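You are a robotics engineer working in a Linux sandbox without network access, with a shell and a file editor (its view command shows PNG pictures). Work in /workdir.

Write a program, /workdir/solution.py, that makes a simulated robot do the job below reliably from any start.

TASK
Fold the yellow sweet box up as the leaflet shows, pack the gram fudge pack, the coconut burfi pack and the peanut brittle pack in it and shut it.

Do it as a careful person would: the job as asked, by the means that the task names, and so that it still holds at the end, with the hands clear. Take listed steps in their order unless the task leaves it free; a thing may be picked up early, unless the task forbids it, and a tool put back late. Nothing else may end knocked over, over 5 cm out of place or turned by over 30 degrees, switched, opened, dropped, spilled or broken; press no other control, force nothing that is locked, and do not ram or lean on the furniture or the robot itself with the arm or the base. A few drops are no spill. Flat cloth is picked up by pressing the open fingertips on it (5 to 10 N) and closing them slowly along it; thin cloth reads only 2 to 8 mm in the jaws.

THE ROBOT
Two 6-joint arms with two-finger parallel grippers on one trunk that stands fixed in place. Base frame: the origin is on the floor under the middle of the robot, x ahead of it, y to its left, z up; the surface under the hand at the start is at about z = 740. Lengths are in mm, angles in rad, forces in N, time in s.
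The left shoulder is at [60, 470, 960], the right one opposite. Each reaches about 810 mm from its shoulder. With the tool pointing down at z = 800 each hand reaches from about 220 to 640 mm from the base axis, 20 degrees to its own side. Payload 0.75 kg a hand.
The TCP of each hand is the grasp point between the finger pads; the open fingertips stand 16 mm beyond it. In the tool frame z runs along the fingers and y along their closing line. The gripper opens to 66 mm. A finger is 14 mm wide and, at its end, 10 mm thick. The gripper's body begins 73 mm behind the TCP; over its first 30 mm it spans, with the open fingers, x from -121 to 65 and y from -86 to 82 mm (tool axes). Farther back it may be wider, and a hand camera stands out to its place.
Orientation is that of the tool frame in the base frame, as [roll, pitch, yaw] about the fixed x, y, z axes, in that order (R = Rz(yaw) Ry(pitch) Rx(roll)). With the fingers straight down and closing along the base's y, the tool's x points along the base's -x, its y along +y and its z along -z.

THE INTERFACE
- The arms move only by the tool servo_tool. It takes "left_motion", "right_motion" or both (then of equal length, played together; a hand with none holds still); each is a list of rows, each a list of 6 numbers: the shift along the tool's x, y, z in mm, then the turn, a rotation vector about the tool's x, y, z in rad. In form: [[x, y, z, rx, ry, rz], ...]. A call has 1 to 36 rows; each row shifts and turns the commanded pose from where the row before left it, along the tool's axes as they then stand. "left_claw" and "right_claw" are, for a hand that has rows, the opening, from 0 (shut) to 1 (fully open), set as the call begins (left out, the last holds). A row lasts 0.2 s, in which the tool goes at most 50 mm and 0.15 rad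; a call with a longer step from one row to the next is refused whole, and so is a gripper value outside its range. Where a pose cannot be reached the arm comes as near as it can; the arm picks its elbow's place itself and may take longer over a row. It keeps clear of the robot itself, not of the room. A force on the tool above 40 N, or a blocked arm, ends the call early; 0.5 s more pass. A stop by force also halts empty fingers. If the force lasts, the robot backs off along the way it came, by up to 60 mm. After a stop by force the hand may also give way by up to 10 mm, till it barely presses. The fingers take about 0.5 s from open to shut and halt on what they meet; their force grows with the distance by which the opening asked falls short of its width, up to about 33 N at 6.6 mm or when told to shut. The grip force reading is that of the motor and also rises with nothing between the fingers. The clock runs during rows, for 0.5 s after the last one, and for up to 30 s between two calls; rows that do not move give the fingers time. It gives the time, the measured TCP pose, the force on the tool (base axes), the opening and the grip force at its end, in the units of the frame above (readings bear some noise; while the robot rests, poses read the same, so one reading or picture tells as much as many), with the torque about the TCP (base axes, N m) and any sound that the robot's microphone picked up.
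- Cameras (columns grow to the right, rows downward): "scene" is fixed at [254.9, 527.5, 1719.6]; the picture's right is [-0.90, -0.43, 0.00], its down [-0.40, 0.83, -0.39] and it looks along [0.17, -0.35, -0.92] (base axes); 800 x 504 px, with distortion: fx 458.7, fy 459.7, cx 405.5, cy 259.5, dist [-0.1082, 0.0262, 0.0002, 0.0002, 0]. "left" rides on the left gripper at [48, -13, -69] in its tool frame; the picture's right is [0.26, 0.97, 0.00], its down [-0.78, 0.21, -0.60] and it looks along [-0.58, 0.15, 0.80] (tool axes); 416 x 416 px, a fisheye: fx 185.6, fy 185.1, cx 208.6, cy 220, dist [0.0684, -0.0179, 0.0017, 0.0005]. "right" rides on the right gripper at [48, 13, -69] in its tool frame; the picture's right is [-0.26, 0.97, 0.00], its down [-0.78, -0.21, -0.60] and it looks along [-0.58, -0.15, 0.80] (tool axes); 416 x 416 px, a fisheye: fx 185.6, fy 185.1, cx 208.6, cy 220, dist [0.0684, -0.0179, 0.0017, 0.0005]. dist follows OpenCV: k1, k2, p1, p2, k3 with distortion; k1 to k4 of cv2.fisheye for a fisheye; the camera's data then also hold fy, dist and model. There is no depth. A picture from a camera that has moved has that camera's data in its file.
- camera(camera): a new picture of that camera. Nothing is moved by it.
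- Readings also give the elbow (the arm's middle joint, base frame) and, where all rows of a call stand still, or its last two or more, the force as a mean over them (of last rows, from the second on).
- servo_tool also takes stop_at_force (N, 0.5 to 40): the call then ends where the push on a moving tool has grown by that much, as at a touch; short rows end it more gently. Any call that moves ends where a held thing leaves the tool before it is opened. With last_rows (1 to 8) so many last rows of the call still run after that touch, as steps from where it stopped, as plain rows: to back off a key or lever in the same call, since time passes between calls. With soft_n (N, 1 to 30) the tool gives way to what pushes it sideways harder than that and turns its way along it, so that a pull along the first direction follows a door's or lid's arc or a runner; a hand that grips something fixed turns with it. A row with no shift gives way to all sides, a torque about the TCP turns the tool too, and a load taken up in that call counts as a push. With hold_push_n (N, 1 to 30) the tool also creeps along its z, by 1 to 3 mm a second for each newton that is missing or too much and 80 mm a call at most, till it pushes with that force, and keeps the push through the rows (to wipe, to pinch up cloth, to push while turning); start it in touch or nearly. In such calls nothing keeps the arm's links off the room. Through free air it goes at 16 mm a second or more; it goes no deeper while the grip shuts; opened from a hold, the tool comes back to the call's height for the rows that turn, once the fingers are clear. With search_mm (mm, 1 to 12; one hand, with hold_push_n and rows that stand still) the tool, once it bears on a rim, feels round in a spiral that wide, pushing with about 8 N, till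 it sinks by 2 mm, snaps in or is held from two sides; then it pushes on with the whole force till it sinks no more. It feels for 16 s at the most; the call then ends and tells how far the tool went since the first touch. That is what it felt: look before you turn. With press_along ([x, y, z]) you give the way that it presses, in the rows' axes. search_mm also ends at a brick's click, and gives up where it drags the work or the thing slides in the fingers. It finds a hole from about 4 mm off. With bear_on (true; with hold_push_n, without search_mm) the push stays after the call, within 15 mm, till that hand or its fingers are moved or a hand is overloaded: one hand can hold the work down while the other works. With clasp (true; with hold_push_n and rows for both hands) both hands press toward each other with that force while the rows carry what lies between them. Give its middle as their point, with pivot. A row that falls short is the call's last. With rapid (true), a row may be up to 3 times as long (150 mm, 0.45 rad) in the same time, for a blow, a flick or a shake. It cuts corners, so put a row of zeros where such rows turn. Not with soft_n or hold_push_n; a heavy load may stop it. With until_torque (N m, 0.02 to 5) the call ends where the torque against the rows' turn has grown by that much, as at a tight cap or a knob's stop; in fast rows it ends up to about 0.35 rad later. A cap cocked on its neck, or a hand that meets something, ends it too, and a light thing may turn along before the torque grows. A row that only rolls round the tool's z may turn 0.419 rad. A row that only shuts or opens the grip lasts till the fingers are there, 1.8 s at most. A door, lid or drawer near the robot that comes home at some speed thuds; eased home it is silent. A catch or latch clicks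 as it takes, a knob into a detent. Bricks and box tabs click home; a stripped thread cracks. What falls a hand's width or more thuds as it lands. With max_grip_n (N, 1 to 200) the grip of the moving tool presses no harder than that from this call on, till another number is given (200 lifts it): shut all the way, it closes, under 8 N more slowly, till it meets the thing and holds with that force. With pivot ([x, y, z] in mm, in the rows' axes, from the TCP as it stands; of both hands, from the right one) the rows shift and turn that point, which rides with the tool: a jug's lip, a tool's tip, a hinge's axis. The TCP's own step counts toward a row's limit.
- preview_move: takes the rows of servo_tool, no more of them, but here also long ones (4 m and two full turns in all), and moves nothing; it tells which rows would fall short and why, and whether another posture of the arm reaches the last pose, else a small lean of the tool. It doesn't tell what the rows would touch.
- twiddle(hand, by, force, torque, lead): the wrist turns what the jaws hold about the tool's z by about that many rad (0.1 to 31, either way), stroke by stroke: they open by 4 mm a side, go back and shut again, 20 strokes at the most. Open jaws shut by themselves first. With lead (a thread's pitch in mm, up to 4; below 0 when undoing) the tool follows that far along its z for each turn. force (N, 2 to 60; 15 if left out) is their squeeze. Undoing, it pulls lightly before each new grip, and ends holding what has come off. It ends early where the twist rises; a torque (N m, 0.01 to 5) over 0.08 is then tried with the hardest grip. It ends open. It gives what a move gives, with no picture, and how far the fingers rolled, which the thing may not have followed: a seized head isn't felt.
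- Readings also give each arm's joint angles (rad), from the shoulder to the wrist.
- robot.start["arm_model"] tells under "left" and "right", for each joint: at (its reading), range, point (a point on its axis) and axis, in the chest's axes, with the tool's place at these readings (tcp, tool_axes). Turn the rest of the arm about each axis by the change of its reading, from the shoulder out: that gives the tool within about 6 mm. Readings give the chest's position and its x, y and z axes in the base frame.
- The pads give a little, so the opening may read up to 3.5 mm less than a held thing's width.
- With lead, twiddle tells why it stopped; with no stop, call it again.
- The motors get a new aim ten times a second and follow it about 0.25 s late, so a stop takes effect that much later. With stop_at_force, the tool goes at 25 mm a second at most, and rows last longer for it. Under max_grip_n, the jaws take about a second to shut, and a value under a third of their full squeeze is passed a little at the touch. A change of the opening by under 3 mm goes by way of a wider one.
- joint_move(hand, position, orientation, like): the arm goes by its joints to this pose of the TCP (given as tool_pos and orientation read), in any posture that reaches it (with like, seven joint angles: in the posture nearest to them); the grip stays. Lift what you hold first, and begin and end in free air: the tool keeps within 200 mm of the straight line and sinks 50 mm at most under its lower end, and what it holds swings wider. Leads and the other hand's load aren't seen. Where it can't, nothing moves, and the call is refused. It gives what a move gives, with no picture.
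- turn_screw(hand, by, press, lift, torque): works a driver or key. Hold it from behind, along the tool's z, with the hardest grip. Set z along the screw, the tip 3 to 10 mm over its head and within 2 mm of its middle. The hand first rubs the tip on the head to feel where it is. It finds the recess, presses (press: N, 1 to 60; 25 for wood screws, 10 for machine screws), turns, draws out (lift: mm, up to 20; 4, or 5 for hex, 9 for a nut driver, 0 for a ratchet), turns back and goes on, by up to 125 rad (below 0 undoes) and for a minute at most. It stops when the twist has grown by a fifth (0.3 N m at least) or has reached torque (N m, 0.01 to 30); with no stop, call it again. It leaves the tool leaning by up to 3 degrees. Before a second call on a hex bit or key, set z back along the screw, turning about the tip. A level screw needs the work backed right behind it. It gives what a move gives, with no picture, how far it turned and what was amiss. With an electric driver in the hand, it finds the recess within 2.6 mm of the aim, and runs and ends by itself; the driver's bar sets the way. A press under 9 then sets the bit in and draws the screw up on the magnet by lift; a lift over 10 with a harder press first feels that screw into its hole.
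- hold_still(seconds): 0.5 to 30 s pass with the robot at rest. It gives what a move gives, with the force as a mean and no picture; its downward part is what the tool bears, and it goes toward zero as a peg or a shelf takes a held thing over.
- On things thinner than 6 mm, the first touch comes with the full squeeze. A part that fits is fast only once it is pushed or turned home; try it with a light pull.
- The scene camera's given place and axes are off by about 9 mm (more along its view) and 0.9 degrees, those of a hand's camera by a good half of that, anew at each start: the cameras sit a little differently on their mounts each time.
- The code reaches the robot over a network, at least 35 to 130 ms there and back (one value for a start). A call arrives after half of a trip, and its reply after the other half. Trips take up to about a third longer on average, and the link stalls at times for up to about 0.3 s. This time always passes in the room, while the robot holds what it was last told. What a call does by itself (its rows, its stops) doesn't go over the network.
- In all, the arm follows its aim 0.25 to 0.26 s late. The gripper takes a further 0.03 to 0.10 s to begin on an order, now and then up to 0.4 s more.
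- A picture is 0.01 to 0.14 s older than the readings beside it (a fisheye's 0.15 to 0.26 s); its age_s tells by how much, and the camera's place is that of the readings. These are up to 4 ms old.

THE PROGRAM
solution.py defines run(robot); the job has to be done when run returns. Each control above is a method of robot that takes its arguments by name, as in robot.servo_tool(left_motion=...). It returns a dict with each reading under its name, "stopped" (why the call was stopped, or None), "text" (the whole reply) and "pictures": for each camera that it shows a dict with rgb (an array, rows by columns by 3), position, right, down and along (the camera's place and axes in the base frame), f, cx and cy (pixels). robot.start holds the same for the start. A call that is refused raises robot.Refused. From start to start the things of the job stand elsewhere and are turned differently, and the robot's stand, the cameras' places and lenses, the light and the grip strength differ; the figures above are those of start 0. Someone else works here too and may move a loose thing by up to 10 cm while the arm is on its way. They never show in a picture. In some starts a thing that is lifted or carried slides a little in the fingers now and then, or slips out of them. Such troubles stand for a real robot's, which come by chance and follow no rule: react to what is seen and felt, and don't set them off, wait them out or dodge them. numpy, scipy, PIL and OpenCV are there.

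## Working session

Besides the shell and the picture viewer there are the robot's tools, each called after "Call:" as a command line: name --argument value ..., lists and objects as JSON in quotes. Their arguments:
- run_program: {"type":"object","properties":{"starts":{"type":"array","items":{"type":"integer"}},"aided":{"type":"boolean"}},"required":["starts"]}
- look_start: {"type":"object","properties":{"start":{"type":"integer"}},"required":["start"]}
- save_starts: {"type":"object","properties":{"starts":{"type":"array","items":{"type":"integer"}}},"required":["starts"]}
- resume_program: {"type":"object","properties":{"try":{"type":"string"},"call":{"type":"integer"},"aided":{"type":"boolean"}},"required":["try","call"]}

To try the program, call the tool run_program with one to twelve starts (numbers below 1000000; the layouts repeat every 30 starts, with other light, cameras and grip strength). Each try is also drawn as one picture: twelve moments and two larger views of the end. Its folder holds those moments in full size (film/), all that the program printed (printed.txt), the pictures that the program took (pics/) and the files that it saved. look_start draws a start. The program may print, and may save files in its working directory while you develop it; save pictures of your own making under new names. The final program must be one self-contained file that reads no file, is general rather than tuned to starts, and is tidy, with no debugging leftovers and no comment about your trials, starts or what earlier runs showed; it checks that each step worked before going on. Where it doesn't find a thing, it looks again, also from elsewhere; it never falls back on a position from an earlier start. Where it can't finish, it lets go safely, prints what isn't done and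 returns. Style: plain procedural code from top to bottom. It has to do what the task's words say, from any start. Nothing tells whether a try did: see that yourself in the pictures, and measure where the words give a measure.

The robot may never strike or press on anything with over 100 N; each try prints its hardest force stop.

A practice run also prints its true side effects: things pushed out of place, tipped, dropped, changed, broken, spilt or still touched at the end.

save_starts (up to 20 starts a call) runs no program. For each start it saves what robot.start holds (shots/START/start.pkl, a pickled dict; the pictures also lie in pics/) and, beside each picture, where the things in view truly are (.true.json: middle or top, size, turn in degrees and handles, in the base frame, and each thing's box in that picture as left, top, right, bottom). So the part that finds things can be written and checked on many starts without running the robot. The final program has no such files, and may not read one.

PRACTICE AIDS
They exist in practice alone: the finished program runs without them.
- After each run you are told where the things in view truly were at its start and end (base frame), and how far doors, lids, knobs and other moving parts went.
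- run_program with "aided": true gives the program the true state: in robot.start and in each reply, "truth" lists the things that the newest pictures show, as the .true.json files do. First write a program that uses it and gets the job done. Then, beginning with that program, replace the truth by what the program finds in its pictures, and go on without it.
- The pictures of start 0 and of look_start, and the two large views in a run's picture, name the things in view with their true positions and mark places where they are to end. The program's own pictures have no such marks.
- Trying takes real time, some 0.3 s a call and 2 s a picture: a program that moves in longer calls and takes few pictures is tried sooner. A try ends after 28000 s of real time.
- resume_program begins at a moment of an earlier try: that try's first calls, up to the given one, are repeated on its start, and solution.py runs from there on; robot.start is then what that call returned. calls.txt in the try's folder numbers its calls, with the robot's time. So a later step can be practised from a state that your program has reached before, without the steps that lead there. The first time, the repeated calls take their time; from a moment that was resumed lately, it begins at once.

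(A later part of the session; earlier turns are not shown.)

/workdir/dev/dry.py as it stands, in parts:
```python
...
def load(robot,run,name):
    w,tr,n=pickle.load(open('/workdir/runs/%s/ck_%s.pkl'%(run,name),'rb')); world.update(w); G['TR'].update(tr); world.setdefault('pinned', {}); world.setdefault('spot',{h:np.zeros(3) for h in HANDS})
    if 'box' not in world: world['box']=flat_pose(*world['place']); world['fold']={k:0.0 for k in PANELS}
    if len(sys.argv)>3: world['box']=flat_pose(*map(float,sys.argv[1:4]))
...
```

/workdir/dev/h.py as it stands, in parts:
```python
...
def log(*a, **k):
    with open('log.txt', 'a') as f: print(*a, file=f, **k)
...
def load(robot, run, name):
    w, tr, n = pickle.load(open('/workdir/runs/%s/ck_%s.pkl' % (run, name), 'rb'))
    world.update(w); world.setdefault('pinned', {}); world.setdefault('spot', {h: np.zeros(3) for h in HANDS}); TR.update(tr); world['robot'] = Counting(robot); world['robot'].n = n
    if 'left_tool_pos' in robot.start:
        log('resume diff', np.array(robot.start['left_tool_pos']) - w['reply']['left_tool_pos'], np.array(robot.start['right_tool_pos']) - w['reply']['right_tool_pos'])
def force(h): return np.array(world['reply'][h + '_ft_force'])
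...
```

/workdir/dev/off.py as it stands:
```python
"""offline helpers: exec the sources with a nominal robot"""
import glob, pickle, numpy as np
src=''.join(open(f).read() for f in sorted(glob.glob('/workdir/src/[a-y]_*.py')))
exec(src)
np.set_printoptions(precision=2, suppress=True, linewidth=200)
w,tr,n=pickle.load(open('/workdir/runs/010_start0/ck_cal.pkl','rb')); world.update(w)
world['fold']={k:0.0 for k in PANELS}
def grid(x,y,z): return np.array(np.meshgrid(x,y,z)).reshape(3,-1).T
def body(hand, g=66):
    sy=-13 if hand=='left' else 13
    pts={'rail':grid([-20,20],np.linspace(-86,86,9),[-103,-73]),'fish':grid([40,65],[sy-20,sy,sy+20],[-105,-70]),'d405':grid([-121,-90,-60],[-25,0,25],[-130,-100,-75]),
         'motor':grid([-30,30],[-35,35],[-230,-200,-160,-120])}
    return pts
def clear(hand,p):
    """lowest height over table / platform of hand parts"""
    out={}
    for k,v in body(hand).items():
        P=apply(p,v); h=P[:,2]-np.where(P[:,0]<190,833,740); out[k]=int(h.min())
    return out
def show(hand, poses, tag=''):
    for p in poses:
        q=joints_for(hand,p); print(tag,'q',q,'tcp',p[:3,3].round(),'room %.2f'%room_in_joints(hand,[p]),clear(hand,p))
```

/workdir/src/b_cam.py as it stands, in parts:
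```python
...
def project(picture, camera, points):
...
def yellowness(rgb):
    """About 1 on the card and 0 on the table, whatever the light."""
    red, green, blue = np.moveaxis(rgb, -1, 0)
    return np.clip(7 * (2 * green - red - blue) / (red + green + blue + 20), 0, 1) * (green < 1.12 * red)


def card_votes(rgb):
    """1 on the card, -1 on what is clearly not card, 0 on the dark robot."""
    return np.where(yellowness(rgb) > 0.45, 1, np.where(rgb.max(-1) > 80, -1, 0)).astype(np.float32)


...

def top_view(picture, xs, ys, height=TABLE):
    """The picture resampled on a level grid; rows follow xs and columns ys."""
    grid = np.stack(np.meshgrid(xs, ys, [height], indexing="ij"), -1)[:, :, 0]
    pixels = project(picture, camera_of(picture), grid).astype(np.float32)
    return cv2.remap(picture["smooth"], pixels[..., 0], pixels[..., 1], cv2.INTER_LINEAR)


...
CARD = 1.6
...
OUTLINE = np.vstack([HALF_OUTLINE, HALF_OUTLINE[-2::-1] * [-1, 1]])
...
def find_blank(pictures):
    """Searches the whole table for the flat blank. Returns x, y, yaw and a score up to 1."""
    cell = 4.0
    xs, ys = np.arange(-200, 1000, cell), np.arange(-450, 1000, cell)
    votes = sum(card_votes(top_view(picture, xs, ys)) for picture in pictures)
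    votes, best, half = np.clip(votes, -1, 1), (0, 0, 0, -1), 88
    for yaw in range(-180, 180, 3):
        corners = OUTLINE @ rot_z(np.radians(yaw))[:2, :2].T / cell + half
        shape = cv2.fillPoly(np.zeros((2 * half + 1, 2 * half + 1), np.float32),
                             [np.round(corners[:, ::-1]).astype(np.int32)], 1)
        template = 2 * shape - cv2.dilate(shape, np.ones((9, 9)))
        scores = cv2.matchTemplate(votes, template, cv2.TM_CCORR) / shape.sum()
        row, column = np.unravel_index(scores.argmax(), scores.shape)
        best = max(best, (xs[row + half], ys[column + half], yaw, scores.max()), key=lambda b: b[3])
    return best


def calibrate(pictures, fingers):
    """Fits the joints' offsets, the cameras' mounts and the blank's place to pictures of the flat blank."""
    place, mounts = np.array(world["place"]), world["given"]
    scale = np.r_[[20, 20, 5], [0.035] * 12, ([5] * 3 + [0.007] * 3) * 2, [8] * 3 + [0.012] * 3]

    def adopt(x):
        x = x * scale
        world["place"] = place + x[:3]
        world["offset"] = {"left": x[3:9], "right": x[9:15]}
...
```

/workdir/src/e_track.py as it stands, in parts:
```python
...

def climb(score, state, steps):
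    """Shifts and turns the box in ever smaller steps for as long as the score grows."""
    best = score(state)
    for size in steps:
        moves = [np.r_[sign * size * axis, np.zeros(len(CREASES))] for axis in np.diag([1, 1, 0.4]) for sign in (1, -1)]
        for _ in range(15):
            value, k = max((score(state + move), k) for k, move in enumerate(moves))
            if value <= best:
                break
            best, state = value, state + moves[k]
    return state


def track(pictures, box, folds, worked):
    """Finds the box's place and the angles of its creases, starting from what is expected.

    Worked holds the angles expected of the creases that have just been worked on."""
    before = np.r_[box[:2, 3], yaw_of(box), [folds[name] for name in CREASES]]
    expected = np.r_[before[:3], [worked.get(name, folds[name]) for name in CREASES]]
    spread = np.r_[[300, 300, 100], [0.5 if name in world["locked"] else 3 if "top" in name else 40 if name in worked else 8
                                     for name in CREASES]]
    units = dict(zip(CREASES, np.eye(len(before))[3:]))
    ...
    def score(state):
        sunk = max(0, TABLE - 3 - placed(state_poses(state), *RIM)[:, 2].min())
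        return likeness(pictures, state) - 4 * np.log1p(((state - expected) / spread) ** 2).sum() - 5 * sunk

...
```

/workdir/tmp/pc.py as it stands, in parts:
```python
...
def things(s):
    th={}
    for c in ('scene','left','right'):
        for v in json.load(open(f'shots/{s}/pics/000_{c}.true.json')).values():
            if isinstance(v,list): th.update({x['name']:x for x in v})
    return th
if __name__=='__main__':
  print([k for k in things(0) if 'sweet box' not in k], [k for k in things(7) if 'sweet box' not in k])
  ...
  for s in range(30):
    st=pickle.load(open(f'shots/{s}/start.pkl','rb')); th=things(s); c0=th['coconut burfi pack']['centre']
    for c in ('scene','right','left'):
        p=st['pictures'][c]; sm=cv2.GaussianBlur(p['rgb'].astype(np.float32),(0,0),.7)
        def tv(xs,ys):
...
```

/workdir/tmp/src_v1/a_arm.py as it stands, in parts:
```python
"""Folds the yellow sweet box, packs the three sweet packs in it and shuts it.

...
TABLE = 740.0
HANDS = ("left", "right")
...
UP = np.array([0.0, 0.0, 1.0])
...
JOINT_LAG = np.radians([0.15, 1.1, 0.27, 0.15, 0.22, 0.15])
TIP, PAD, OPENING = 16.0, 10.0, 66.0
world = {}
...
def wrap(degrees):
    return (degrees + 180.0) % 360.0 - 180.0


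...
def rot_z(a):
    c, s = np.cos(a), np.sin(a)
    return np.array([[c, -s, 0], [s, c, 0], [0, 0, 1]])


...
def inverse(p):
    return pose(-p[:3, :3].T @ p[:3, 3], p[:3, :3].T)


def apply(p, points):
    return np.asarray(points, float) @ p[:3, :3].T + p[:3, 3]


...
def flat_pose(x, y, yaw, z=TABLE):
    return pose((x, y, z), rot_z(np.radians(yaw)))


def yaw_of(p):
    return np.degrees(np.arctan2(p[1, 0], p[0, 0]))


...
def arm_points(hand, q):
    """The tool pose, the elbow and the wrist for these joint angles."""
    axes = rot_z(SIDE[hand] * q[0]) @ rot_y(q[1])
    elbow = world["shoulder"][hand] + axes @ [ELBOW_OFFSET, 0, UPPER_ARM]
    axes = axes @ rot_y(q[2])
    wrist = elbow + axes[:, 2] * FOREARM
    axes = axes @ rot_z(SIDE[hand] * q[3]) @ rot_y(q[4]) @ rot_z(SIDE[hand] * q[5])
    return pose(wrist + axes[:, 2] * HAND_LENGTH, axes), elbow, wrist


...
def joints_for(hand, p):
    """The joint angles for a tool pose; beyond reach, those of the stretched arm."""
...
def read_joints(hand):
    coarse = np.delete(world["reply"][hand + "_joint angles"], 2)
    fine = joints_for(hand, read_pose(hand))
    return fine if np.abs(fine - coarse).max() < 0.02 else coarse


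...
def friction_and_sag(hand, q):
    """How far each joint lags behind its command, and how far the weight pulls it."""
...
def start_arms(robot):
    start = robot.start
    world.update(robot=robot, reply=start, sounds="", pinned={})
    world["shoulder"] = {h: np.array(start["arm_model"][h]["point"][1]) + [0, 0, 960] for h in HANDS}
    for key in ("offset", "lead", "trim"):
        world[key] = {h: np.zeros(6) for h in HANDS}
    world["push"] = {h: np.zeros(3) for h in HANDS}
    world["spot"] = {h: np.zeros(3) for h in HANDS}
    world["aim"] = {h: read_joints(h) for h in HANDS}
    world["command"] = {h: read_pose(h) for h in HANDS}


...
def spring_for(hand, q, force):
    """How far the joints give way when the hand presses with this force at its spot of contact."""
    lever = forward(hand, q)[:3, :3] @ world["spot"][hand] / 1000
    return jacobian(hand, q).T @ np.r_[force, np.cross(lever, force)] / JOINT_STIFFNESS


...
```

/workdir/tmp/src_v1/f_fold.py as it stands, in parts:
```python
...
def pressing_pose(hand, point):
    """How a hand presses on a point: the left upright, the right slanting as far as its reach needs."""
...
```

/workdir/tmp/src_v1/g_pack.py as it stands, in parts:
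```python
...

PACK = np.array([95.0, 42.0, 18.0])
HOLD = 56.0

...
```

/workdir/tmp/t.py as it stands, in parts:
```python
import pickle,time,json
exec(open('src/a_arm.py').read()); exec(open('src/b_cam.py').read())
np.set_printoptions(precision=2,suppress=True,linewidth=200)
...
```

View /workdir/tmp/a.png

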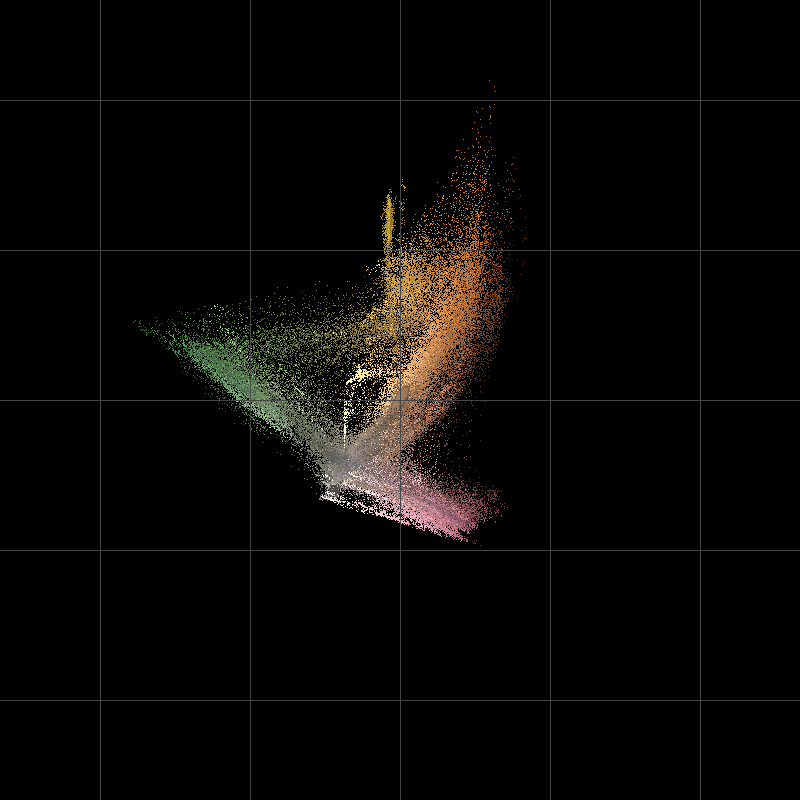

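```bash
cd /workdir && python3 - <<'E'
s=open('src/b_cam.py').read()
s=s.replace('''def top_view(picture, xs, ys, height=TABLE):
    """The picture resampled on a level grid; rows follow xs and columns ys."""
    grid = np.stack(np.meshgrid(xs, ys, [height], indexing="ij"), -1)[:, :, 0]
    pixels = project(picture, camera_of(picture), grid).astype(np.float32)
    return cv2.remap(picture["smooth"], pixels[..., 0], pixels[..., 1], cv2.INTER_LINEAR)
''','''def top_view(picture, image, xs, ys, height=TABLE):
    """An image made from a picture, resampled on a level grid; rows follow xs and columns ys."""
    grid = np.stack(np.meshgrid(xs, ys, [height], indexing="ij"), -1)[:, :, 0]
    pixels = project(picture, camera_of(picture), grid).astype(np.float32)
    return cv2.remap(image, pixels[..., 0], pixels[..., 1], cv2.INTER_LINEAR)


def match_shape(view, xs, ys, corners, yaws):
    """The x, y and yaw at which a flat shape best covers the high values of a top view, and a score up to 1."""
    cell = xs[1] - xs[0]
    half, best = int(np.linalg.norm(corners, axis=1).max() / cell) + 5, (0, 0, 0, -1)
    for yaw in yaws:
        turned = corners @ rot_z(np.radians(yaw))[:2, :2].T / cell + half
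        shape = cv2.fillPoly(np.zeros((2 * half + 1, 2 * half + 1), np.float32),
                             [np.round(turned[:, ::-1]).astype(np.int32)], 1)
        template = 2 * shape - cv2.dilate(shape, np.ones((9, 9)))
        scores = cv2.matchTemplate(np.pad(view, half), template, cv2.TM_CCORR) / shape.sum()
        row, column = np.unravel_index(scores.argmax(), scores.shape)
        best = max(best, (xs[row], ys[column], yaw, scores.max()), key=lambda b: b[3])
    return best


def climb(score, state, steps):
    """Changes a state's x, y and yaw in ever smaller steps for as long as the score grows."""
    best = score(state)
    for size in steps:
        moves = [sign * size * axis for axis in np.eye(len(state))[:3] * [[1], [1], [0.5]] for sign in (1, -1)]
        for _ in range(15):
            value, k = max((score(state + move), k) for k, move in enumerate(moves))
            if value <= best:
                break
            best, state = value, state + moves[k]
    return state
''')
a=s.index('    cell = 4.0\n    xs, ys = np.arange(-200'); b=s.index('def calibrate')
s=s[:a]+'''    xs, ys = np.arange(0, 900, 4.0), np.arange(-250, 800, 4.0)
    votes = sum(top_view(picture, card_votes(picture["smooth"]), xs, ys) for picture in pictures)
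    return match_shape(np.clip(votes, -1, 1), xs, ys, OUTLINE, range(-180, 180, 3))


'''+s[b:]
open('src/b_cam.py','w').write(s)
s=open('src/e_track.py').read()
a=s.index('def climb'); b=s.index('def track')
s=s[:a]+s[b:]
s+='''

# ---------------------------------------------------------------- finding the packs

PACKS = ("gram fudge", "coconut burfi", "peanut brittle")
PACK = np.array([95.0, 42.0, 18.0])
PACK_HEIGHT = TABLE + 12
CORNERS = np.array([(x, y, z) for z in (0.5, -0.5) for x, y in ((-0.5, -0.5), (0.5, -0.5), (0.5, 0.5), (-0.5, 0.5))])


def pack_colour(picture, name):
    """How much each pixel has the pack's colour (orange, pink or green), judged against the wood of the table."""
    rgb = picture["smooth"]
    chroma = np.log((rgb[..., ::2] + 10) / (rgb[..., 1:2] + 10))
    wood = (picture["bright"] > 80) & (picture["yellow"] < 0.3) & (rgb[..., 0] > 1.25 * rgb[..., 2])
    red, blue = np.moveaxis(chroma - np.median(chroma[wood], 0), -1, 0)
    colour = {"gram fudge": np.minimum((red - 0.04) / 0.12, (-blue - 0.05) / 0.2) * (picture["yellow"] < 0.45),
              "coconut burfi": np.minimum((red + blue - 0.15) / 0.25, (blue - 0.1) / 0.1),
              "peanut brittle": np.minimum((-red - 0.27) / 0.15, (0.2 - blue) / 0.1)}[name]
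    return cv2.morphologyEx(np.clip(colour, 0, 1) * (picture["bright"] > 45), cv2.MORPH_CLOSE, np.ones((3, 3)))


def find_pack(pictures, name):
    """Searches the table for a pack. Returns its pose, or None."""
    colours = [pack_colour(picture, name) for picture in pictures]
    xs, ys = np.arange(180, 740, 3.0), np.arange(-360, 620, 3.0)
    view = np.max([top_view(p, colour, xs, ys, PACK_HEIGHT + 5) for p, colour in zip(pictures, colours)], 0)
    *place, score = match_shape(view, xs, ys, (CORNERS * PACK)[:4, :2], range(0, 180, 10))
    cameras = [camera_of(picture) for picture in pictures]

    def covered(state):
        total = 0.0
        for picture, camera, colour in zip(pictures, cameras, colours):
            hull = cv2.convexHull(np.float32(project(picture, camera, apply(flat_pose(*state, PACK_HEIGHT), CORNERS * PACK))))
            mask = cv2.fillConvexPoly(np.zeros(colour.shape, np.uint8), np.int32(16 * hull), 255, cv2.LINE_AA, 4)
            total += np.vdot(mask, colour)
        return total

    world['dev_score'] = score
    return flat_pose(*climb(covered, np.array(place), (4, 2, 1)), PACK_HEIGHT) if score > 0.25 else None
'''
open('src/e_track.py','w').write(s)
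s=open('src/g_pack.py').read()
s=s.replace('PACK = np.array([95.0, 42.0, 18.0])\n','')
open('src/g_pack.py','w').write(s)
E
cat > tmp/pf.py <<'E'
import time
exec(open('tmp/pc.py').read().replace("__name__=='__main__'","0"))
def prep(p,name):
    rgb=cv2.GaussianBlur(p['rgb'].astype(np.float32),(0,0),0.7); return dict(p,name=name,smooth=rgb,bright=rgb.max(-1),yellow=yellowness(rgb))
camera_of=given_camera
for s in range(30):
    st=pickle.load(open(f'shots/{s}/start.pkl','rb')); th=things(s); out=[]
    P={c:prep(st['pictures'][c],c) for c in ('scene','right','left')}
    for c in ('scene','right'):
        for n in PACKS:
            r=find_pack([P[c]],n); t=th[n+' pack']
            out.append('%.2f'%world['dev_score']+('      -     ' if r is None else ' %3.0f %3.0f %3.0f'%(r[0,3]-t['centre'][0],r[1,3]-t['centre'][1],wrap(2*(yaw_of(r)-t['yaw']))/2)))
    b=find_blank([P['scene'],P['left']]); t=th['yellow sweet box']
    print('%2d'%s,' |'.join(out),'| blank %.2f %.0f %.0f %.0f'%(b[3],b[0]-t['centre'][0],b[1]-t['centre'][1],b[2]-t['yaw']))
E
time python3 tmp/pf.py
```

```text
 0 0.59  28 -29   0 |0.47  30 -31   0 |0.42  34 -32   0 |0.69  18 -15  -2 |0.54  19 -22  -5 |0.31  18 -27   0 | blank 0.98 5 0 -1
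 1 0.77   2   7  -2 |0.63   2   7   0 |0.48   3   8   2 |0.51 -10   5   0 |0.69 -12   6  -1 |0.56 -13   7  -1 | blank 1.08 -2 -2 2
 2 0.69   8  10   2 |0.30  11 -10   0 |0.45  17   5   0 |0.53  13 -11   2 |0.60  14 -12   3 |0.57  17 -15   2 | blank 1.03 6 -6 1
 3 0.11      -      |0.13      -      |0.59 -12  13   0 |0.51  -1   8  -1 |0.68   3   7  -0 |0.59   8   7   0 | blank 1.03 9 24 -5
 4 0.64 -22 -12   2 |0.68 -21 -11  -2 |0.71 -21 -10  -3 |0.66 -22  -8  -2 |0.66 -16 -12  -2 |0.42 -10 -13  -4 | blank 0.99 12 1 0
 5 0.54  -4  16  -2 |0.53 -12  26  -2 |0.63  -6  15  -1 |0.63 -15   3  -6 |0.65 -16   6  -2 |0.66 -15   4  -2 | blank 0.91 -2 20 -1
 6 0.59   4  24   1 |0.69   4  24   0 |0.63   5  24   0 |0.11      -      |0.00      -      |0.00      -      | blank 0.87 -30 -20 5
 7 0.52 -10   3   1 |0.63 -13   2  -2 |0.56 -13   0  -2 |0.54  -4  -8   1 |0.62  -3  -8   0 |0.56   0 -12  -3 | blank 1.10 -2 5 2
 8 0.31 -27 -13 -76 |0.48  22  10 -16 |0.17      -      |0.62 -17   3  -2 |0.69 -13   6  -4 |0.67  -8   7  -3 | blank 1.08 -1 2 -1
 9 0.63  22  15  -1 |0.69  21  15  -2 |0.65  21  17  -2 |0.58  12 -10  -1 |0.66  11  -7  -2 |0.66   9  -3  -1 | blank 1.04 21 6 -1
10 0.85  12 -10  -1 |0.66  12 -11  -0 |0.39  11 -17 -10 |0.09      -      |0.65 -23  22   0 |0.59 -16  22   0 | blank 0.97 8 -2 2
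11 0.57  -3 -10  -1 |0.63  -6  -9  -0 |0.55  -7 -10  -2 |0.74 -10   7  -6 |0.67  -8   8  -4 |0.64  -6  11  -3 | blank 0.97 -23 -6 -1
12 0.12      -      |0.66 -14  -4  -1 |0.70 -14  -4  -2 |0.65  11  10  -1 |0.67   6  10   1 |0.66   5   9   1 | blank 1.08 -4 -15 0
13 0.73   3  26   0 |0.63   3  28   1 |0.48   4  29   1 |0.65  12  -4   0 |0.54  14  -3   2 |0.38  19  -4  -1 | blank 1.09 6 17 0
14 0.64  24  29  -0 |0.63  23  28   0 |0.64  22  29   0 |0.50  16  22   1 |0.46  -8   4  84 |0.01      -      | blank 0.90 -26 9 4
15 0.66 -16 -20   0 |0.72 -17 -20   0 |0.50 -16 -24   1 |0.59  12 -16   2 |0.62   8 -15  -2 |0.63   9 -16   0 | blank 0.89 12 21 0
16 0.65  -6   7   1 |0.62  -4   6   2 |0.59  -5   6   0 |0.65 -17  -2  -6 |0.65 -17   1  -3 |0.64 -19   0  -5 | blank 1.10 2 2 -2
17 0.49 -13 -14   2 |0.00      -      |0.15      -      |0.54  -3 -15  -8 |0.65  -3 -13  -1 |0.63  -3 -12  -2 | blank 0.99 -11 -25 3
18 0.67 207 -284 -78 |0.50 -27 -12   2 |0.55 -28 -15   4 |0.61 230 -236  11 |0.00      -      |0.27 -175 -193   6 | blank 0.97 -30 -7 0
19 0.27 -13 -14   1 |0.68 -16 -15  -0 |0.67 -15 -15  -1 |0.64 -23  13   2 |0.66 -28  13   1 |0.65 -26  18   2 | blank 1.09 -5 3 -3
20 0.31 -29  24  10 |0.35 -33  30  28 |0.00      -      |0.42   0  17   5 |0.62   5  16   2 |0.65  11  14   3 | blank 1.05 1 1 -4
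21 0.61 -211 -142  12 |0.32 -17 -38   0 |0.33  -3  -4  -4 |0.46  -5  -4   0 |0.57  -7  -6  -3 |0.53  -7  -7  -0 | blank 1.02 -8 -4 1
22 0.30  -2   3  -2 |0.72   1   3  -1 |0.65   3   1  -1 |0.82  -1  -2   0 |0.62   3  -2   0 |0.45   4  -1   1 | blank 1.11 9 5 1
23 0.73 -16 -14   2 |0.62 -15 -13   2 |0.63 -14 -14   2 |0.28 -10 -355 -28 |0.00      -      |0.00      -      | blank 0.95 -20 -11 0
24 0.25 265 -159 -86 |0.44 -35   6   0 |0.09      -      |0.29 -10   7  -3 |0.50 -17  10  -2 |0.65 -19  11  -2 | blank 1.12 3 0 0
25 0.79 -21   0   0 |0.73 -22  -1   0 |0.56 -22  -1  -2 |0.68 -11  23  -3 |0.68 -14  20  -8 |0.69  -6  16   2 | blank 1.02 -17 0 -1
26 0.66   2 -26  -0 |0.54   4 -25  -0 |0.56   4 -25  -2 |0.62 -13  -9  -3 |0.67 -14 -11  -4 |0.57 -15 -14  -4 | blank 1.01 6 6 3
27 0.48  18 -17  -2 |0.35  17 -18  -0 |0.53  16 -15  -2 |0.48 -154 -316 -74 |0.00      -      |0.12      -      | blank 1.01 20 -10 -1
28 0.36  24  10   1 |0.21      -      |0.01      -      |0.74 -14 -25  -5 |0.69 -15 -20  -6 |0.64 -16 -16  -5 | blank 1.07 2 22 -4
29 0.78  -2 -13   0 |0.72  -2 -14   1 |0.54  -2 -15  -2 |0.69  -1 -22  -6 |0.68  -4 -15  -7 |0.68  -9 -11  -8 | blank 0.95 3 -7 -2
real	0m26.411s
user	0m26.006s
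sys	0m0.485s
```

```bash
cd /workdir && cat > tmp/pf2.py <<'E'
exec(open('tmp/pf.py').read().split('for s in range(30):\n    st')[0])
xs, ys = np.arange(180, 740, 3.0), np.arange(-360, 620, 3.0); out=[]
for s,c in ((18,'scene'),(18,'right'),(21,'scene'),(23,'right'),(27,'right'),(24,'scene')):
    p=prep(pickle.load(open(f'shots/{s}/start.pkl','rb'))['pictures'][c],c)
    col=np.stack([pack_colour(p,n) for n in PACKS],-1).astype(np.float32)
    out.append(np.vstack([top_view(p,p['smooth'],xs,ys,757)[...,::-1],255*top_view(p,col,xs,ys,757)[...,[1,2,0]]]))
cv2.imwrite('tmp/a.png',np.vstack([np.hstack(out[:3]),np.hstack(out[3:])]))
E
python3 tmp/pf2.py
```

```text
[ WARN:0@1.283] global loadsave.cpp:1063 imwrite_ Unsupported depth image for selected encoder is fallbacked to CV_8U.
```

View /workdir/tmp/a.png

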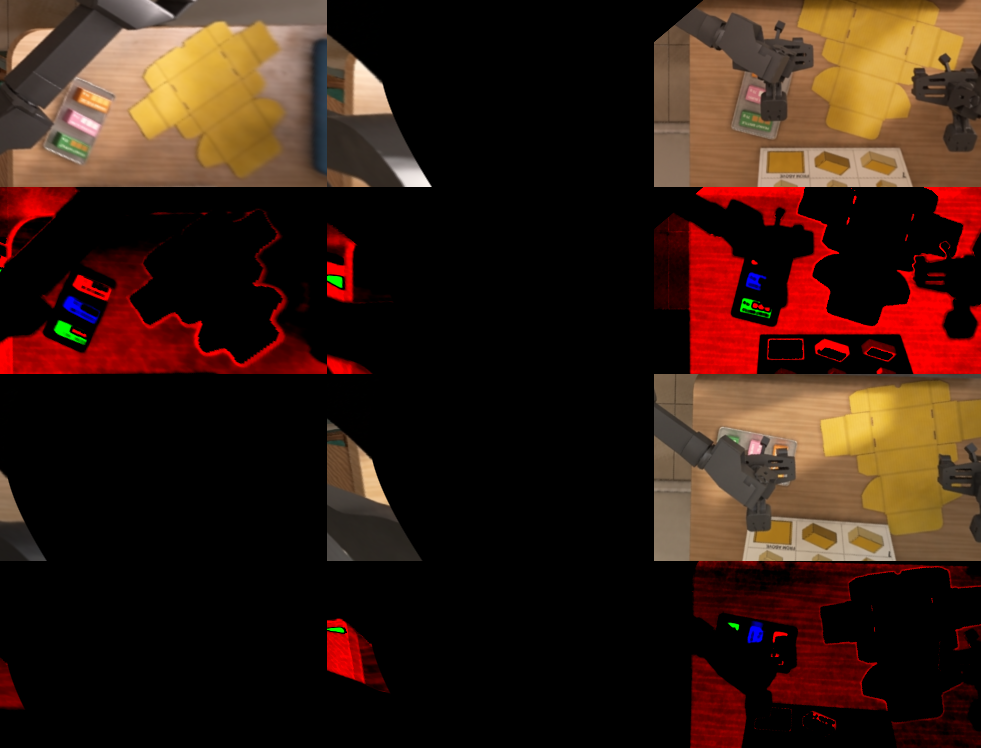

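```bash
cd /workdir && python3 - <<'E'
s=open('src/e_track.py').read()
s=s.replace('''    rgb = picture["smooth"]
    chroma = np.log((rgb[..., ::2] + 10) / (rgb[..., 1:2] + 10))
    wood = (picture["bright"] > 80) & (picture["yellow"] < 0.3) & (rgb[..., 0] > 1.25 * rgb[..., 2])
    red, blue = np.moveaxis(chroma - np.median(chroma[wood], 0), -1, 0)
''','''    def chroma(rgb):
        return np.log((rgb[..., ::2] + 10) / (rgb[..., 1:2] + 10))

    table = top_view(picture, picture["smooth"], np.arange(280, 620, 8.0), np.arange(-220, 560, 8.0))
    wood = table[(table[..., 0] > 80) & (yellowness(table) < 0.3) & (table[..., 0] > 1.25 * table[..., 2])]
    if len(wood) < 50:
        return np.zeros_like(picture["bright"])
    red, blue = np.moveaxis(chroma(picture["smooth"]) - np.median(chroma(wood), 0), -1, 0)
''')
s=s.replace('''    xs, ys = np.arange(180, 740, 3.0), np.arange(-360, 620, 3.0)
    view = np.max([top_view(p, colour, xs, ys, PACK_HEIGHT + 5) for p, colour in zip(pictures, colours)], 0)
    *place, score = match_shape(view, xs, ys, (CORNERS * PACK)[:4, :2], range(0, 180, 10))
''','''    xs, ys = np.arange(180, 740, 3.0), np.arange(-330, 620, 3.0)
    view = sum(top_view(p, np.dstack([colour, np.float32(p["bright"] > 75)]), xs, ys, PACK_HEIGHT + 5)
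               for p, colour in zip(pictures, colours))
    *place, score = match_shape(view[..., 0] / np.maximum(view[..., 1], 1.3), xs, ys, (CORNERS * PACK)[:4, :2], range(0, 180, 10))
''').replace("if score > 0.25 else","if score > 0.2 else")
open('src/e_track.py','w').write(s)
E
python3 tmp/pf.py | awk 'NR==1||NR==9||NR==15||NR>18'
```

```text
 0 0.46  28 -29   1 |0.32  30 -31   0 |0.35  34 -32   2 |0.46  18 -15  -4 |0.39  19 -21  -5 |0.32  23 -27  -4 | blank 0.98 5 0 -1
 8 0.13      -      |0.37  22  10 -16 |0.18      -      |0.43 -17   3  -6 |0.53 -13   6  -3 |0.52  -8   7  -3 | blank 1.08 -1 2 -1
14 0.48  24  29  -0 |0.49  23  28   0 |0.49  22  29   0 |0.34  17  23  -1 |0.35 -12   4  72 |0.06      -      | blank 0.90 -26 9 4
18 0.34 -21  -9  -2 |0.39 -28 -14   1 |0.47 -27 -11   2 |0.37 -43 -246 -70 |0.00      -      |0.10      -      | blank 0.97 -30 -7 0
19 0.21 -13 -14   1 |0.52 -16 -15  -0 |0.52 -15 -15  -1 |0.43 -26  12   0 |0.50 -28  13   1 |0.50 -26  18   2 | blank 1.09 -5 3 -3
20 0.17      -      |0.27 -33  30  28 |0.00      -      |0.28   0  17   5 |0.49   5  16   2 |0.51  10  15   4 | blank 1.05 1 1 -4
21 0.01      -      |0.34 -14 -28   1 |0.47  -6  -3   0 |0.30  -5  -4   0 |0.44  -7  -6  -3 |0.42  -7  -7   0 | blank 1.02 -8 -4 1
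22 0.21  -2   3  -2 |0.56   1   3  -1 |0.50   3   1  -1 |0.43  -1  -2   1 |0.48   3  -2   0 |0.46   6   0   0 | blank 1.11 9 5 1
23 0.54 -15 -13   0 |0.48 -15 -13   2 |0.48 -14 -14   2 |0.00      -      |0.00      -      |0.00      -      | blank 0.95 -20 -11 0
24 0.07      -      |0.35 -35   6   0 |0.10      -      |0.15      -      |0.41 -17  10  -2 |0.51 -19  11  -2 | blank 1.12 3 0 0
25 0.40 -22  -1   1 |0.57 -22   0   0 |0.52 -21  -1  -2 |0.45 -11  23  -3 |0.52 -15  21 -10 |0.54  -6  16   2 | blank 1.02 -17 0 -1
26 0.49   2 -26  -0 |0.42   4 -25  -0 |0.43   4 -25  -2 |0.41 -13  -9  -3 |0.51 -14 -11  -4 |0.44 -15 -15  -4 | blank 1.01 6 6 3
27 0.16      -      |0.31  16 -18   2 |0.43  16 -15  -2 |0.16      -      |0.00      -      |0.04      -      | blank 1.01 20 -10 -1
28 0.26  24  10   1 |0.17      -      |0.01      -      |0.51 -14 -27  -7 |0.53 -16 -19  -6 |0.50 -17 -16  -6 | blank 1.07 2 22 -4
29 0.46  -2 -13   0 |0.54  -2 -14   1 |0.49  -1 -15  -0 |0.54  -1 -22  -6 |0.52  -4 -15  -7 |0.52  -9 -11  -8 | blank 0.95 3 -7 -2
```

```bash
cd /workdir && python3 - <<'E'
exec(open('tmp/pc.py').read().replace("__name__=='__main__'","0"))
L={}
for s in range(30):
    st=pickle.load(open(f'shots/{s}/start.pkl','rb')); th=things(s); b=th['yellow sweet box']
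    L[s]=dict(box=(b['centre'][0],b['centre'][1],b['yaw']),packs={n:(*th[n+' pack']['centre'][:2],th[n+' pack']['yaw']) for n in PACKS},tray=th.get('small steel tray'),
      q={h:np.delete(st[h+'_joint angles'],2) for h in HANDS},shoulder={h:np.array(st['arm_model'][h]['point'][1])+[0,0,960] for h in HANDS})
    t=L[s]['tray']
    if t:
        T=flat_pose(*t['centre'][:2],t['yaw']); print(s,t['size'],[(apply(inverse(T),(*p[:2],740))[:2].round().tolist(),int(wrap(p[2]-t['yaw']))) for p in L[s]['packs'].values()])
    if s in (0,18,23,27,6): print(s,st['right_tool_pos'],L[s]['q']['right'],L[s]['shoulder']['right'])
pickle.dump(L,open('tmp/layouts.pkl','wb'))
E
```

```text
0 [287.1, -39.9, 1062.7] [1.09 0.5  0.84 0.   1.81 1.08] [  60. -470.  960.]
1 [140.0, 240.0, 8.0] [([1.0, -75.0], 2), ([0.0, 0.0], -3), ([0.0, 75.0], 1)]
2 [140.0, 240.0, 8.0] [([0.0, -75.0], 2), ([0.0, 0.0], -3), ([1.0, 76.0], 1)]
3 [140.0, 240.0, 8.0] [([-0.0, -75.0], 2), ([0.0, 0.0], -3), ([0.0, 75.0], 1)]
4 [140.0, 240.0, 8.0] [([-0.0, -75.0], 2), ([0.0, 0.0], -3), ([0.0, 75.0], 1)]
5 [140.0, 240.0, 8.0] [([0.0, -75.0], 2), ([-0.0, 0.0], -3), ([1.0, 75.0], 1)]
6 [359.9, -671.6, 960.5] [-0.59  0.08  1.81  0.    1.29 -0.59] [  60. -470.  960.]
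7 [140.0, 240.0, 8.0] [([-0.0, -75.0], 2), ([0.0, 0.0], -3), ([1.0, 74.0], 1)]
8 [140.0, 240.0, 8.0] [([0.0, -74.0], 2), ([0.0, 0.0], -3), ([-0.0, 76.0], 1)]
9 [140.0, 240.0, 8.0] [([0.0, -75.0], 2), ([-0.0, 0.0], -3), ([-0.0, 75.0], 1)]
10 [140.0, 240.0, 8.0] [([-1.0, -75.0], 2), ([0.0, 0.0], -3), ([1.0, 75.0], 1)]
11 [140.0, 240.0, 8.0] [([-0.0, -74.0], 2), ([-0.0, 0.0], -3), ([-0.0, 75.0], 1)]
12 [140.0, 240.0, 8.0] [([0.0, -74.0], 2), ([0.0, -0.0], -3), ([-0.0, 75.0], 1)]
16 [140.0, 240.0, 8.0] [([-0.0, -76.0], 2), ([0.0, 0.0], -3), ([-0.0, 75.0], 1)]
17 [140.0, 240.0, 8.0] [([0.0, -75.0], 2), ([0.0, 0.0], -3), ([1.0, 75.0], 1)]
18 [364.8, -665.0, 977.6] [-0.57  0.07  1.76  0.    1.35 -0.57] [  60. -470.  960.]
20 [140.0, 240.0, 8.0] [([0.0, -75.0], 2), ([0.0, -0.0], -3), ([-0.0, 75.0], 1)]
23 [446.7, -727.7, 928.6] [-0.59  0.44  1.39 -0.    1.35 -0.58] [  60. -470.  960.]
24 [140.0, 240.0, 8.0] [([-1.0, -75.0], 2), ([0.0, 0.0], -3), ([0.0, 75.0], 1)]
25 [140.0, 240.0, 8.0] [([1.0, -75.0], 2), ([0.0, 0.0], -3), ([0.0, 75.0], 1)]
26 [140.0, 240.0, 8.0] [([-1.0, -75.0], 2), ([0.0, -0.0], -3), ([1.0, 75.0], 1)]
27 [387.9, -619.7, 933.7] [-0.43  0.11  1.87 -0.    1.2  -0.43] [  60. -470.  960.]
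28 [140.0, 240.0, 8.0] [([-1.0, -76.0], 2), ([-0.0, 0.0], -3), ([1.0, 75.0], 1)]
29 [140.0, 240.0, 8.0] [([0.0, -74.0], 2), ([0.0, 0.0], -3), ([0.0, 75.0], 1)]
```

```bash
cd /workdir && cat > tmp/plan.py <<'E'
exec(open('dev/off.py').read())
L=pickle.load(open('tmp/layouts.pkl','rb'))
def clearance(packs,points):
    return min((np.abs(apply(inverse(p),points)[:,:2])-(70,45)).max(1).min() for p in packs)
flat=RIM[0][:,:3]; low=flat[flat[:,1]<63]
def pin_room(box,spot,force=18):
    p=pressing_pose('right',apply(box,(*spot,CARD))); q=joints_for('right',p); world['spot']['right']=np.array([7,0,TIP])
    qq=q+spring_for('right',q,-force*UP)+np.array([0,JOINT_LAG[1],0,0,0,0])-friction_and_sag('right',q)[1]
    return 1.221-qq[1], np.linalg.norm(apply(box,(*spot,0))[:2]-(60,-470)), q[2]
for s,l in L.items():
    packs=[flat_pose(*p) for p in l['packs'].values()]; xa=np.clip(l['box'][0],315,345); out=[]
    for yaw in (-87,-94,-101):
        y=next(y for y in range(290,450,2) if clearance(packs,apply(flat_pose(xa,y,yaw),flat))>4 and all(clearance(packs,apply(flat_pose(x,y,yaw),low))>4 for x in (370,400,430,460)))
        out.append('y %d room %.2f D %.0f'%(y,*pin_room(flat_pose(435,y,yaw),(232,-20))[:2]))
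    print(s,l['box'],'clear0 %.0f'%clearance(packs,apply(flat_pose(*l['box']),flat)),'tray',l['packs']['coconut burfi'],' | '.join(out))
E
python3 tmp/plan.py
```

```text
Traceback (most recent call last):
  File "/workdir/tmp/plan.py", line 14, in <module>
    out.append('y %d room %.2f D %.0f'%(y,*pin_room(flat_pose(435,y,yaw),(232,-20))[:2]))
                                           ~~~~~~~~^^^^^^^^^^^^^^^^^^^^^^^^^^^^^^^^
  File "/workdir/tmp/plan.py", line 7, in pin_room
    p=pressing_pose('right',apply(box,(*spot,CARD))); q=joints_for('right',p); world['spot']['right']=np.array([7,0,TIP])
                                                                               ~~~~~^^^^^^^^
KeyError: 'spot'
```

```bash
cd /workdir && echo "world.setdefault('spot',{h:np.zeros(3) for h in HANDS}); world.setdefault('pinned',{})" >> dev/off.py && python3 tmp/plan.py
```

```text
0 (347.0, 310.0, -107.0) clear0 65 tray (489.0, -54.0, -114.0) y 304 room 0.19 D 654 | y 304 room 0.22 D 641 | y 306 room 0.23 D 634
1 (346.0, 372.0, -59.0) clear0 59 tray (397.0, -27.0, -141.0) y 362 room 0.06 D 703 | y 364 room 0.09 D 693 | y 358 room 0.13 D 679
2 (386.0, 340.0, -61.0) clear0 115 tray (412.0, -134.0, 160.0) y 290 room 0.21 D 643 | y 290 room 0.24 D 629 | y 290 room 0.27 D 620
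3 (331.0, 346.0, -124.0) clear0 35 tray (471.0, -57.0, -51.0) y 322 room 0.15 D 669 | y 318 room 0.19 D 653 | y 292 room 0.27 D 622
4 (316.0, 381.0, -87.0) clear0 55 tray (501.0, -3.0, 19.0) y 380 room 0.01 D 718 | y 382 room 0.05 D 708 | y 372 room 0.10 D 692
5 (298.0, 354.0, -86.0) clear0 106 tray (458.0, -51.0, 121.0) y 320 room 0.16 D 667 | y 318 room 0.19 D 653 | y 298 room 0.25 D 627
6 (422.0, 254.0, -50.0) clear0 55 tray (557.0, -101.0, -100.0) y 290 room 0.21 D 643 | y 290 room 0.24 D 629 | y 290 room 0.27 D 620
7 (414.0, 261.0, -80.0) clear0 18 tray (479.0, -141.0, 152.0) y 290 room 0.21 D 643 | y 290 room 0.24 D 629 | y 290 room 0.27 D 620
8 (369.0, 272.0, -95.0) clear0 33 tray (433.0, -160.0, 39.0) y 290 room 0.21 D 643 | y 290 room 0.24 D 629 | y 290 room 0.27 D 620
9 (351.0, 272.0, -110.0) clear0 82 tray (393.0, -130.0, 90.0) y 290 room 0.21 D 643 | y 290 room 0.24 D 629 | y 290 room 0.27 D 620
10 (264.0, 292.0, -77.0) clear0 28 tray (490.0, 23.0, 169.0) y 402 room -0.11 D 737 | y 402 room -0.03 D 726 | y 406 room -0.01 D 722
11 (307.0, 236.0, -101.0) clear0 8 tray (489.0, -45.0, 70.0) y 308 room 0.18 D 657 | y 310 room 0.21 D 646 | y 310 room 0.22 D 637
12 (332.0, 341.0, -93.0) clear0 82 tray (396.0, -59.0, 90.0) y 290 room 0.21 D 643 | y 290 room 0.24 D 629 | y 290 room 0.27 D 620
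13 (346.0, 309.0, -99.0) clear0 6 tray (516.0, -14.0, -151.0) y 376 room 0.02 D 715 | y 374 room 0.07 D 701 | y 356 room 0.13 D 678
14 (442.0, 289.0, -58.0) clear0 95 tray (558.0, -168.0, 19.0) y 290 room 0.21 D 643 | y 290 room 0.24 D 629 | y 290 room 0.27 D 620
15 (308.0, 333.0, -87.0) clear0 119 tray (404.0, -99.0, 102.0) y 290 room 0.21 D 643 | y 290 room 0.24 D 629 | y 290 room 0.27 D 620
16 (414.0, 272.0, -85.0) clear0 102 tray (514.0, -151.0, 113.0) y 290 room 0.21 D 643 | y 290 room 0.24 D 629 | y 290 room 0.27 D 620
17 (259.0, 339.0, -78.0) clear0 65 tray (451.0, -54.0, 23.0) y 336 room 0.13 D 681 | y 338 room 0.15 D 670 | y 334 room 0.18 D 658
18 (458.0, 289.0, -57.0) clear0 55 tray (575.0, -103.0, -118.0) y 290 room 0.21 D 643 | y 290 room 0.24 D 629 | y 290 room 0.27 D 620
19 (357.0, 259.0, -105.0) clear0 97 tray (586.0, -159.0, -164.0) y 290 room 0.21 D 643 | y 290 room 0.24 D 629 | y 290 room 0.27 D 620
20 (363.0, 257.0, -59.0) clear0 45 tray (348.0, -144.0, 173.0) y 290 room 0.21 D 643 | y 290 room 0.24 D 629 | y 290 room 0.27 D 620
21 (284.0, 322.0, -106.0) clear0 65 tray (476.0, -33.0, -107.0) y 316 room 0.17 D 664 | y 316 room 0.20 D 651 | y 320 room 0.21 D 646
22 (371.0, 321.0, -97.0) clear0 76 tray (470.0, -85.0, -57.0) y 290 room 0.21 D 643 | y 290 room 0.24 D 629 | y 290 room 0.27 D 620
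23 (380.0, 285.0, -69.0) clear0 91 tray (586.0, -128.0, -157.0) y 290 room 0.21 D 643 | y 290 room 0.24 D 629 | y 290 room 0.27 D 620
24 (341.0, 386.0, -81.0) clear0 67 tray (437.0, -63.0, 168.0) y 318 room 0.16 D 666 | y 316 room 0.20 D 651 | y 318 room 0.21 D 644
25 (369.0, 338.0, -116.0) clear0 40 tray (478.0, -7.0, 88.0) y 316 room 0.17 D 664 | y 318 room 0.19 D 653 | y 322 room 0.20 D 648
26 (346.0, 380.0, -78.0) clear0 132 tray (523.0, -45.0, -64.0) y 290 room 0.21 D 643 | y 290 room 0.24 D 629 | y 290 room 0.27 D 620
27 (432.0, 380.0, -68.0) clear0 110 tray (499.0, -72.0, 69.0) y 290 room 0.21 D 643 | y 290 room 0.24 D 629 | y 290 room 0.27 D 620
28 (342.0, 204.0, -71.0) clear0 8 tray (489.0, -88.0, 112.0) y 290 room 0.21 D 643 | y 290 room 0.24 D 629 | y 290 room 0.27 D 620
29 (401.0, 309.0, -76.0) clear0 47 tray (527.0, -52.0, 123.0) y 290 room 0.21 D 643 | y 290 room 0.24 D 629 | y 290 room 0.27 D 620
```

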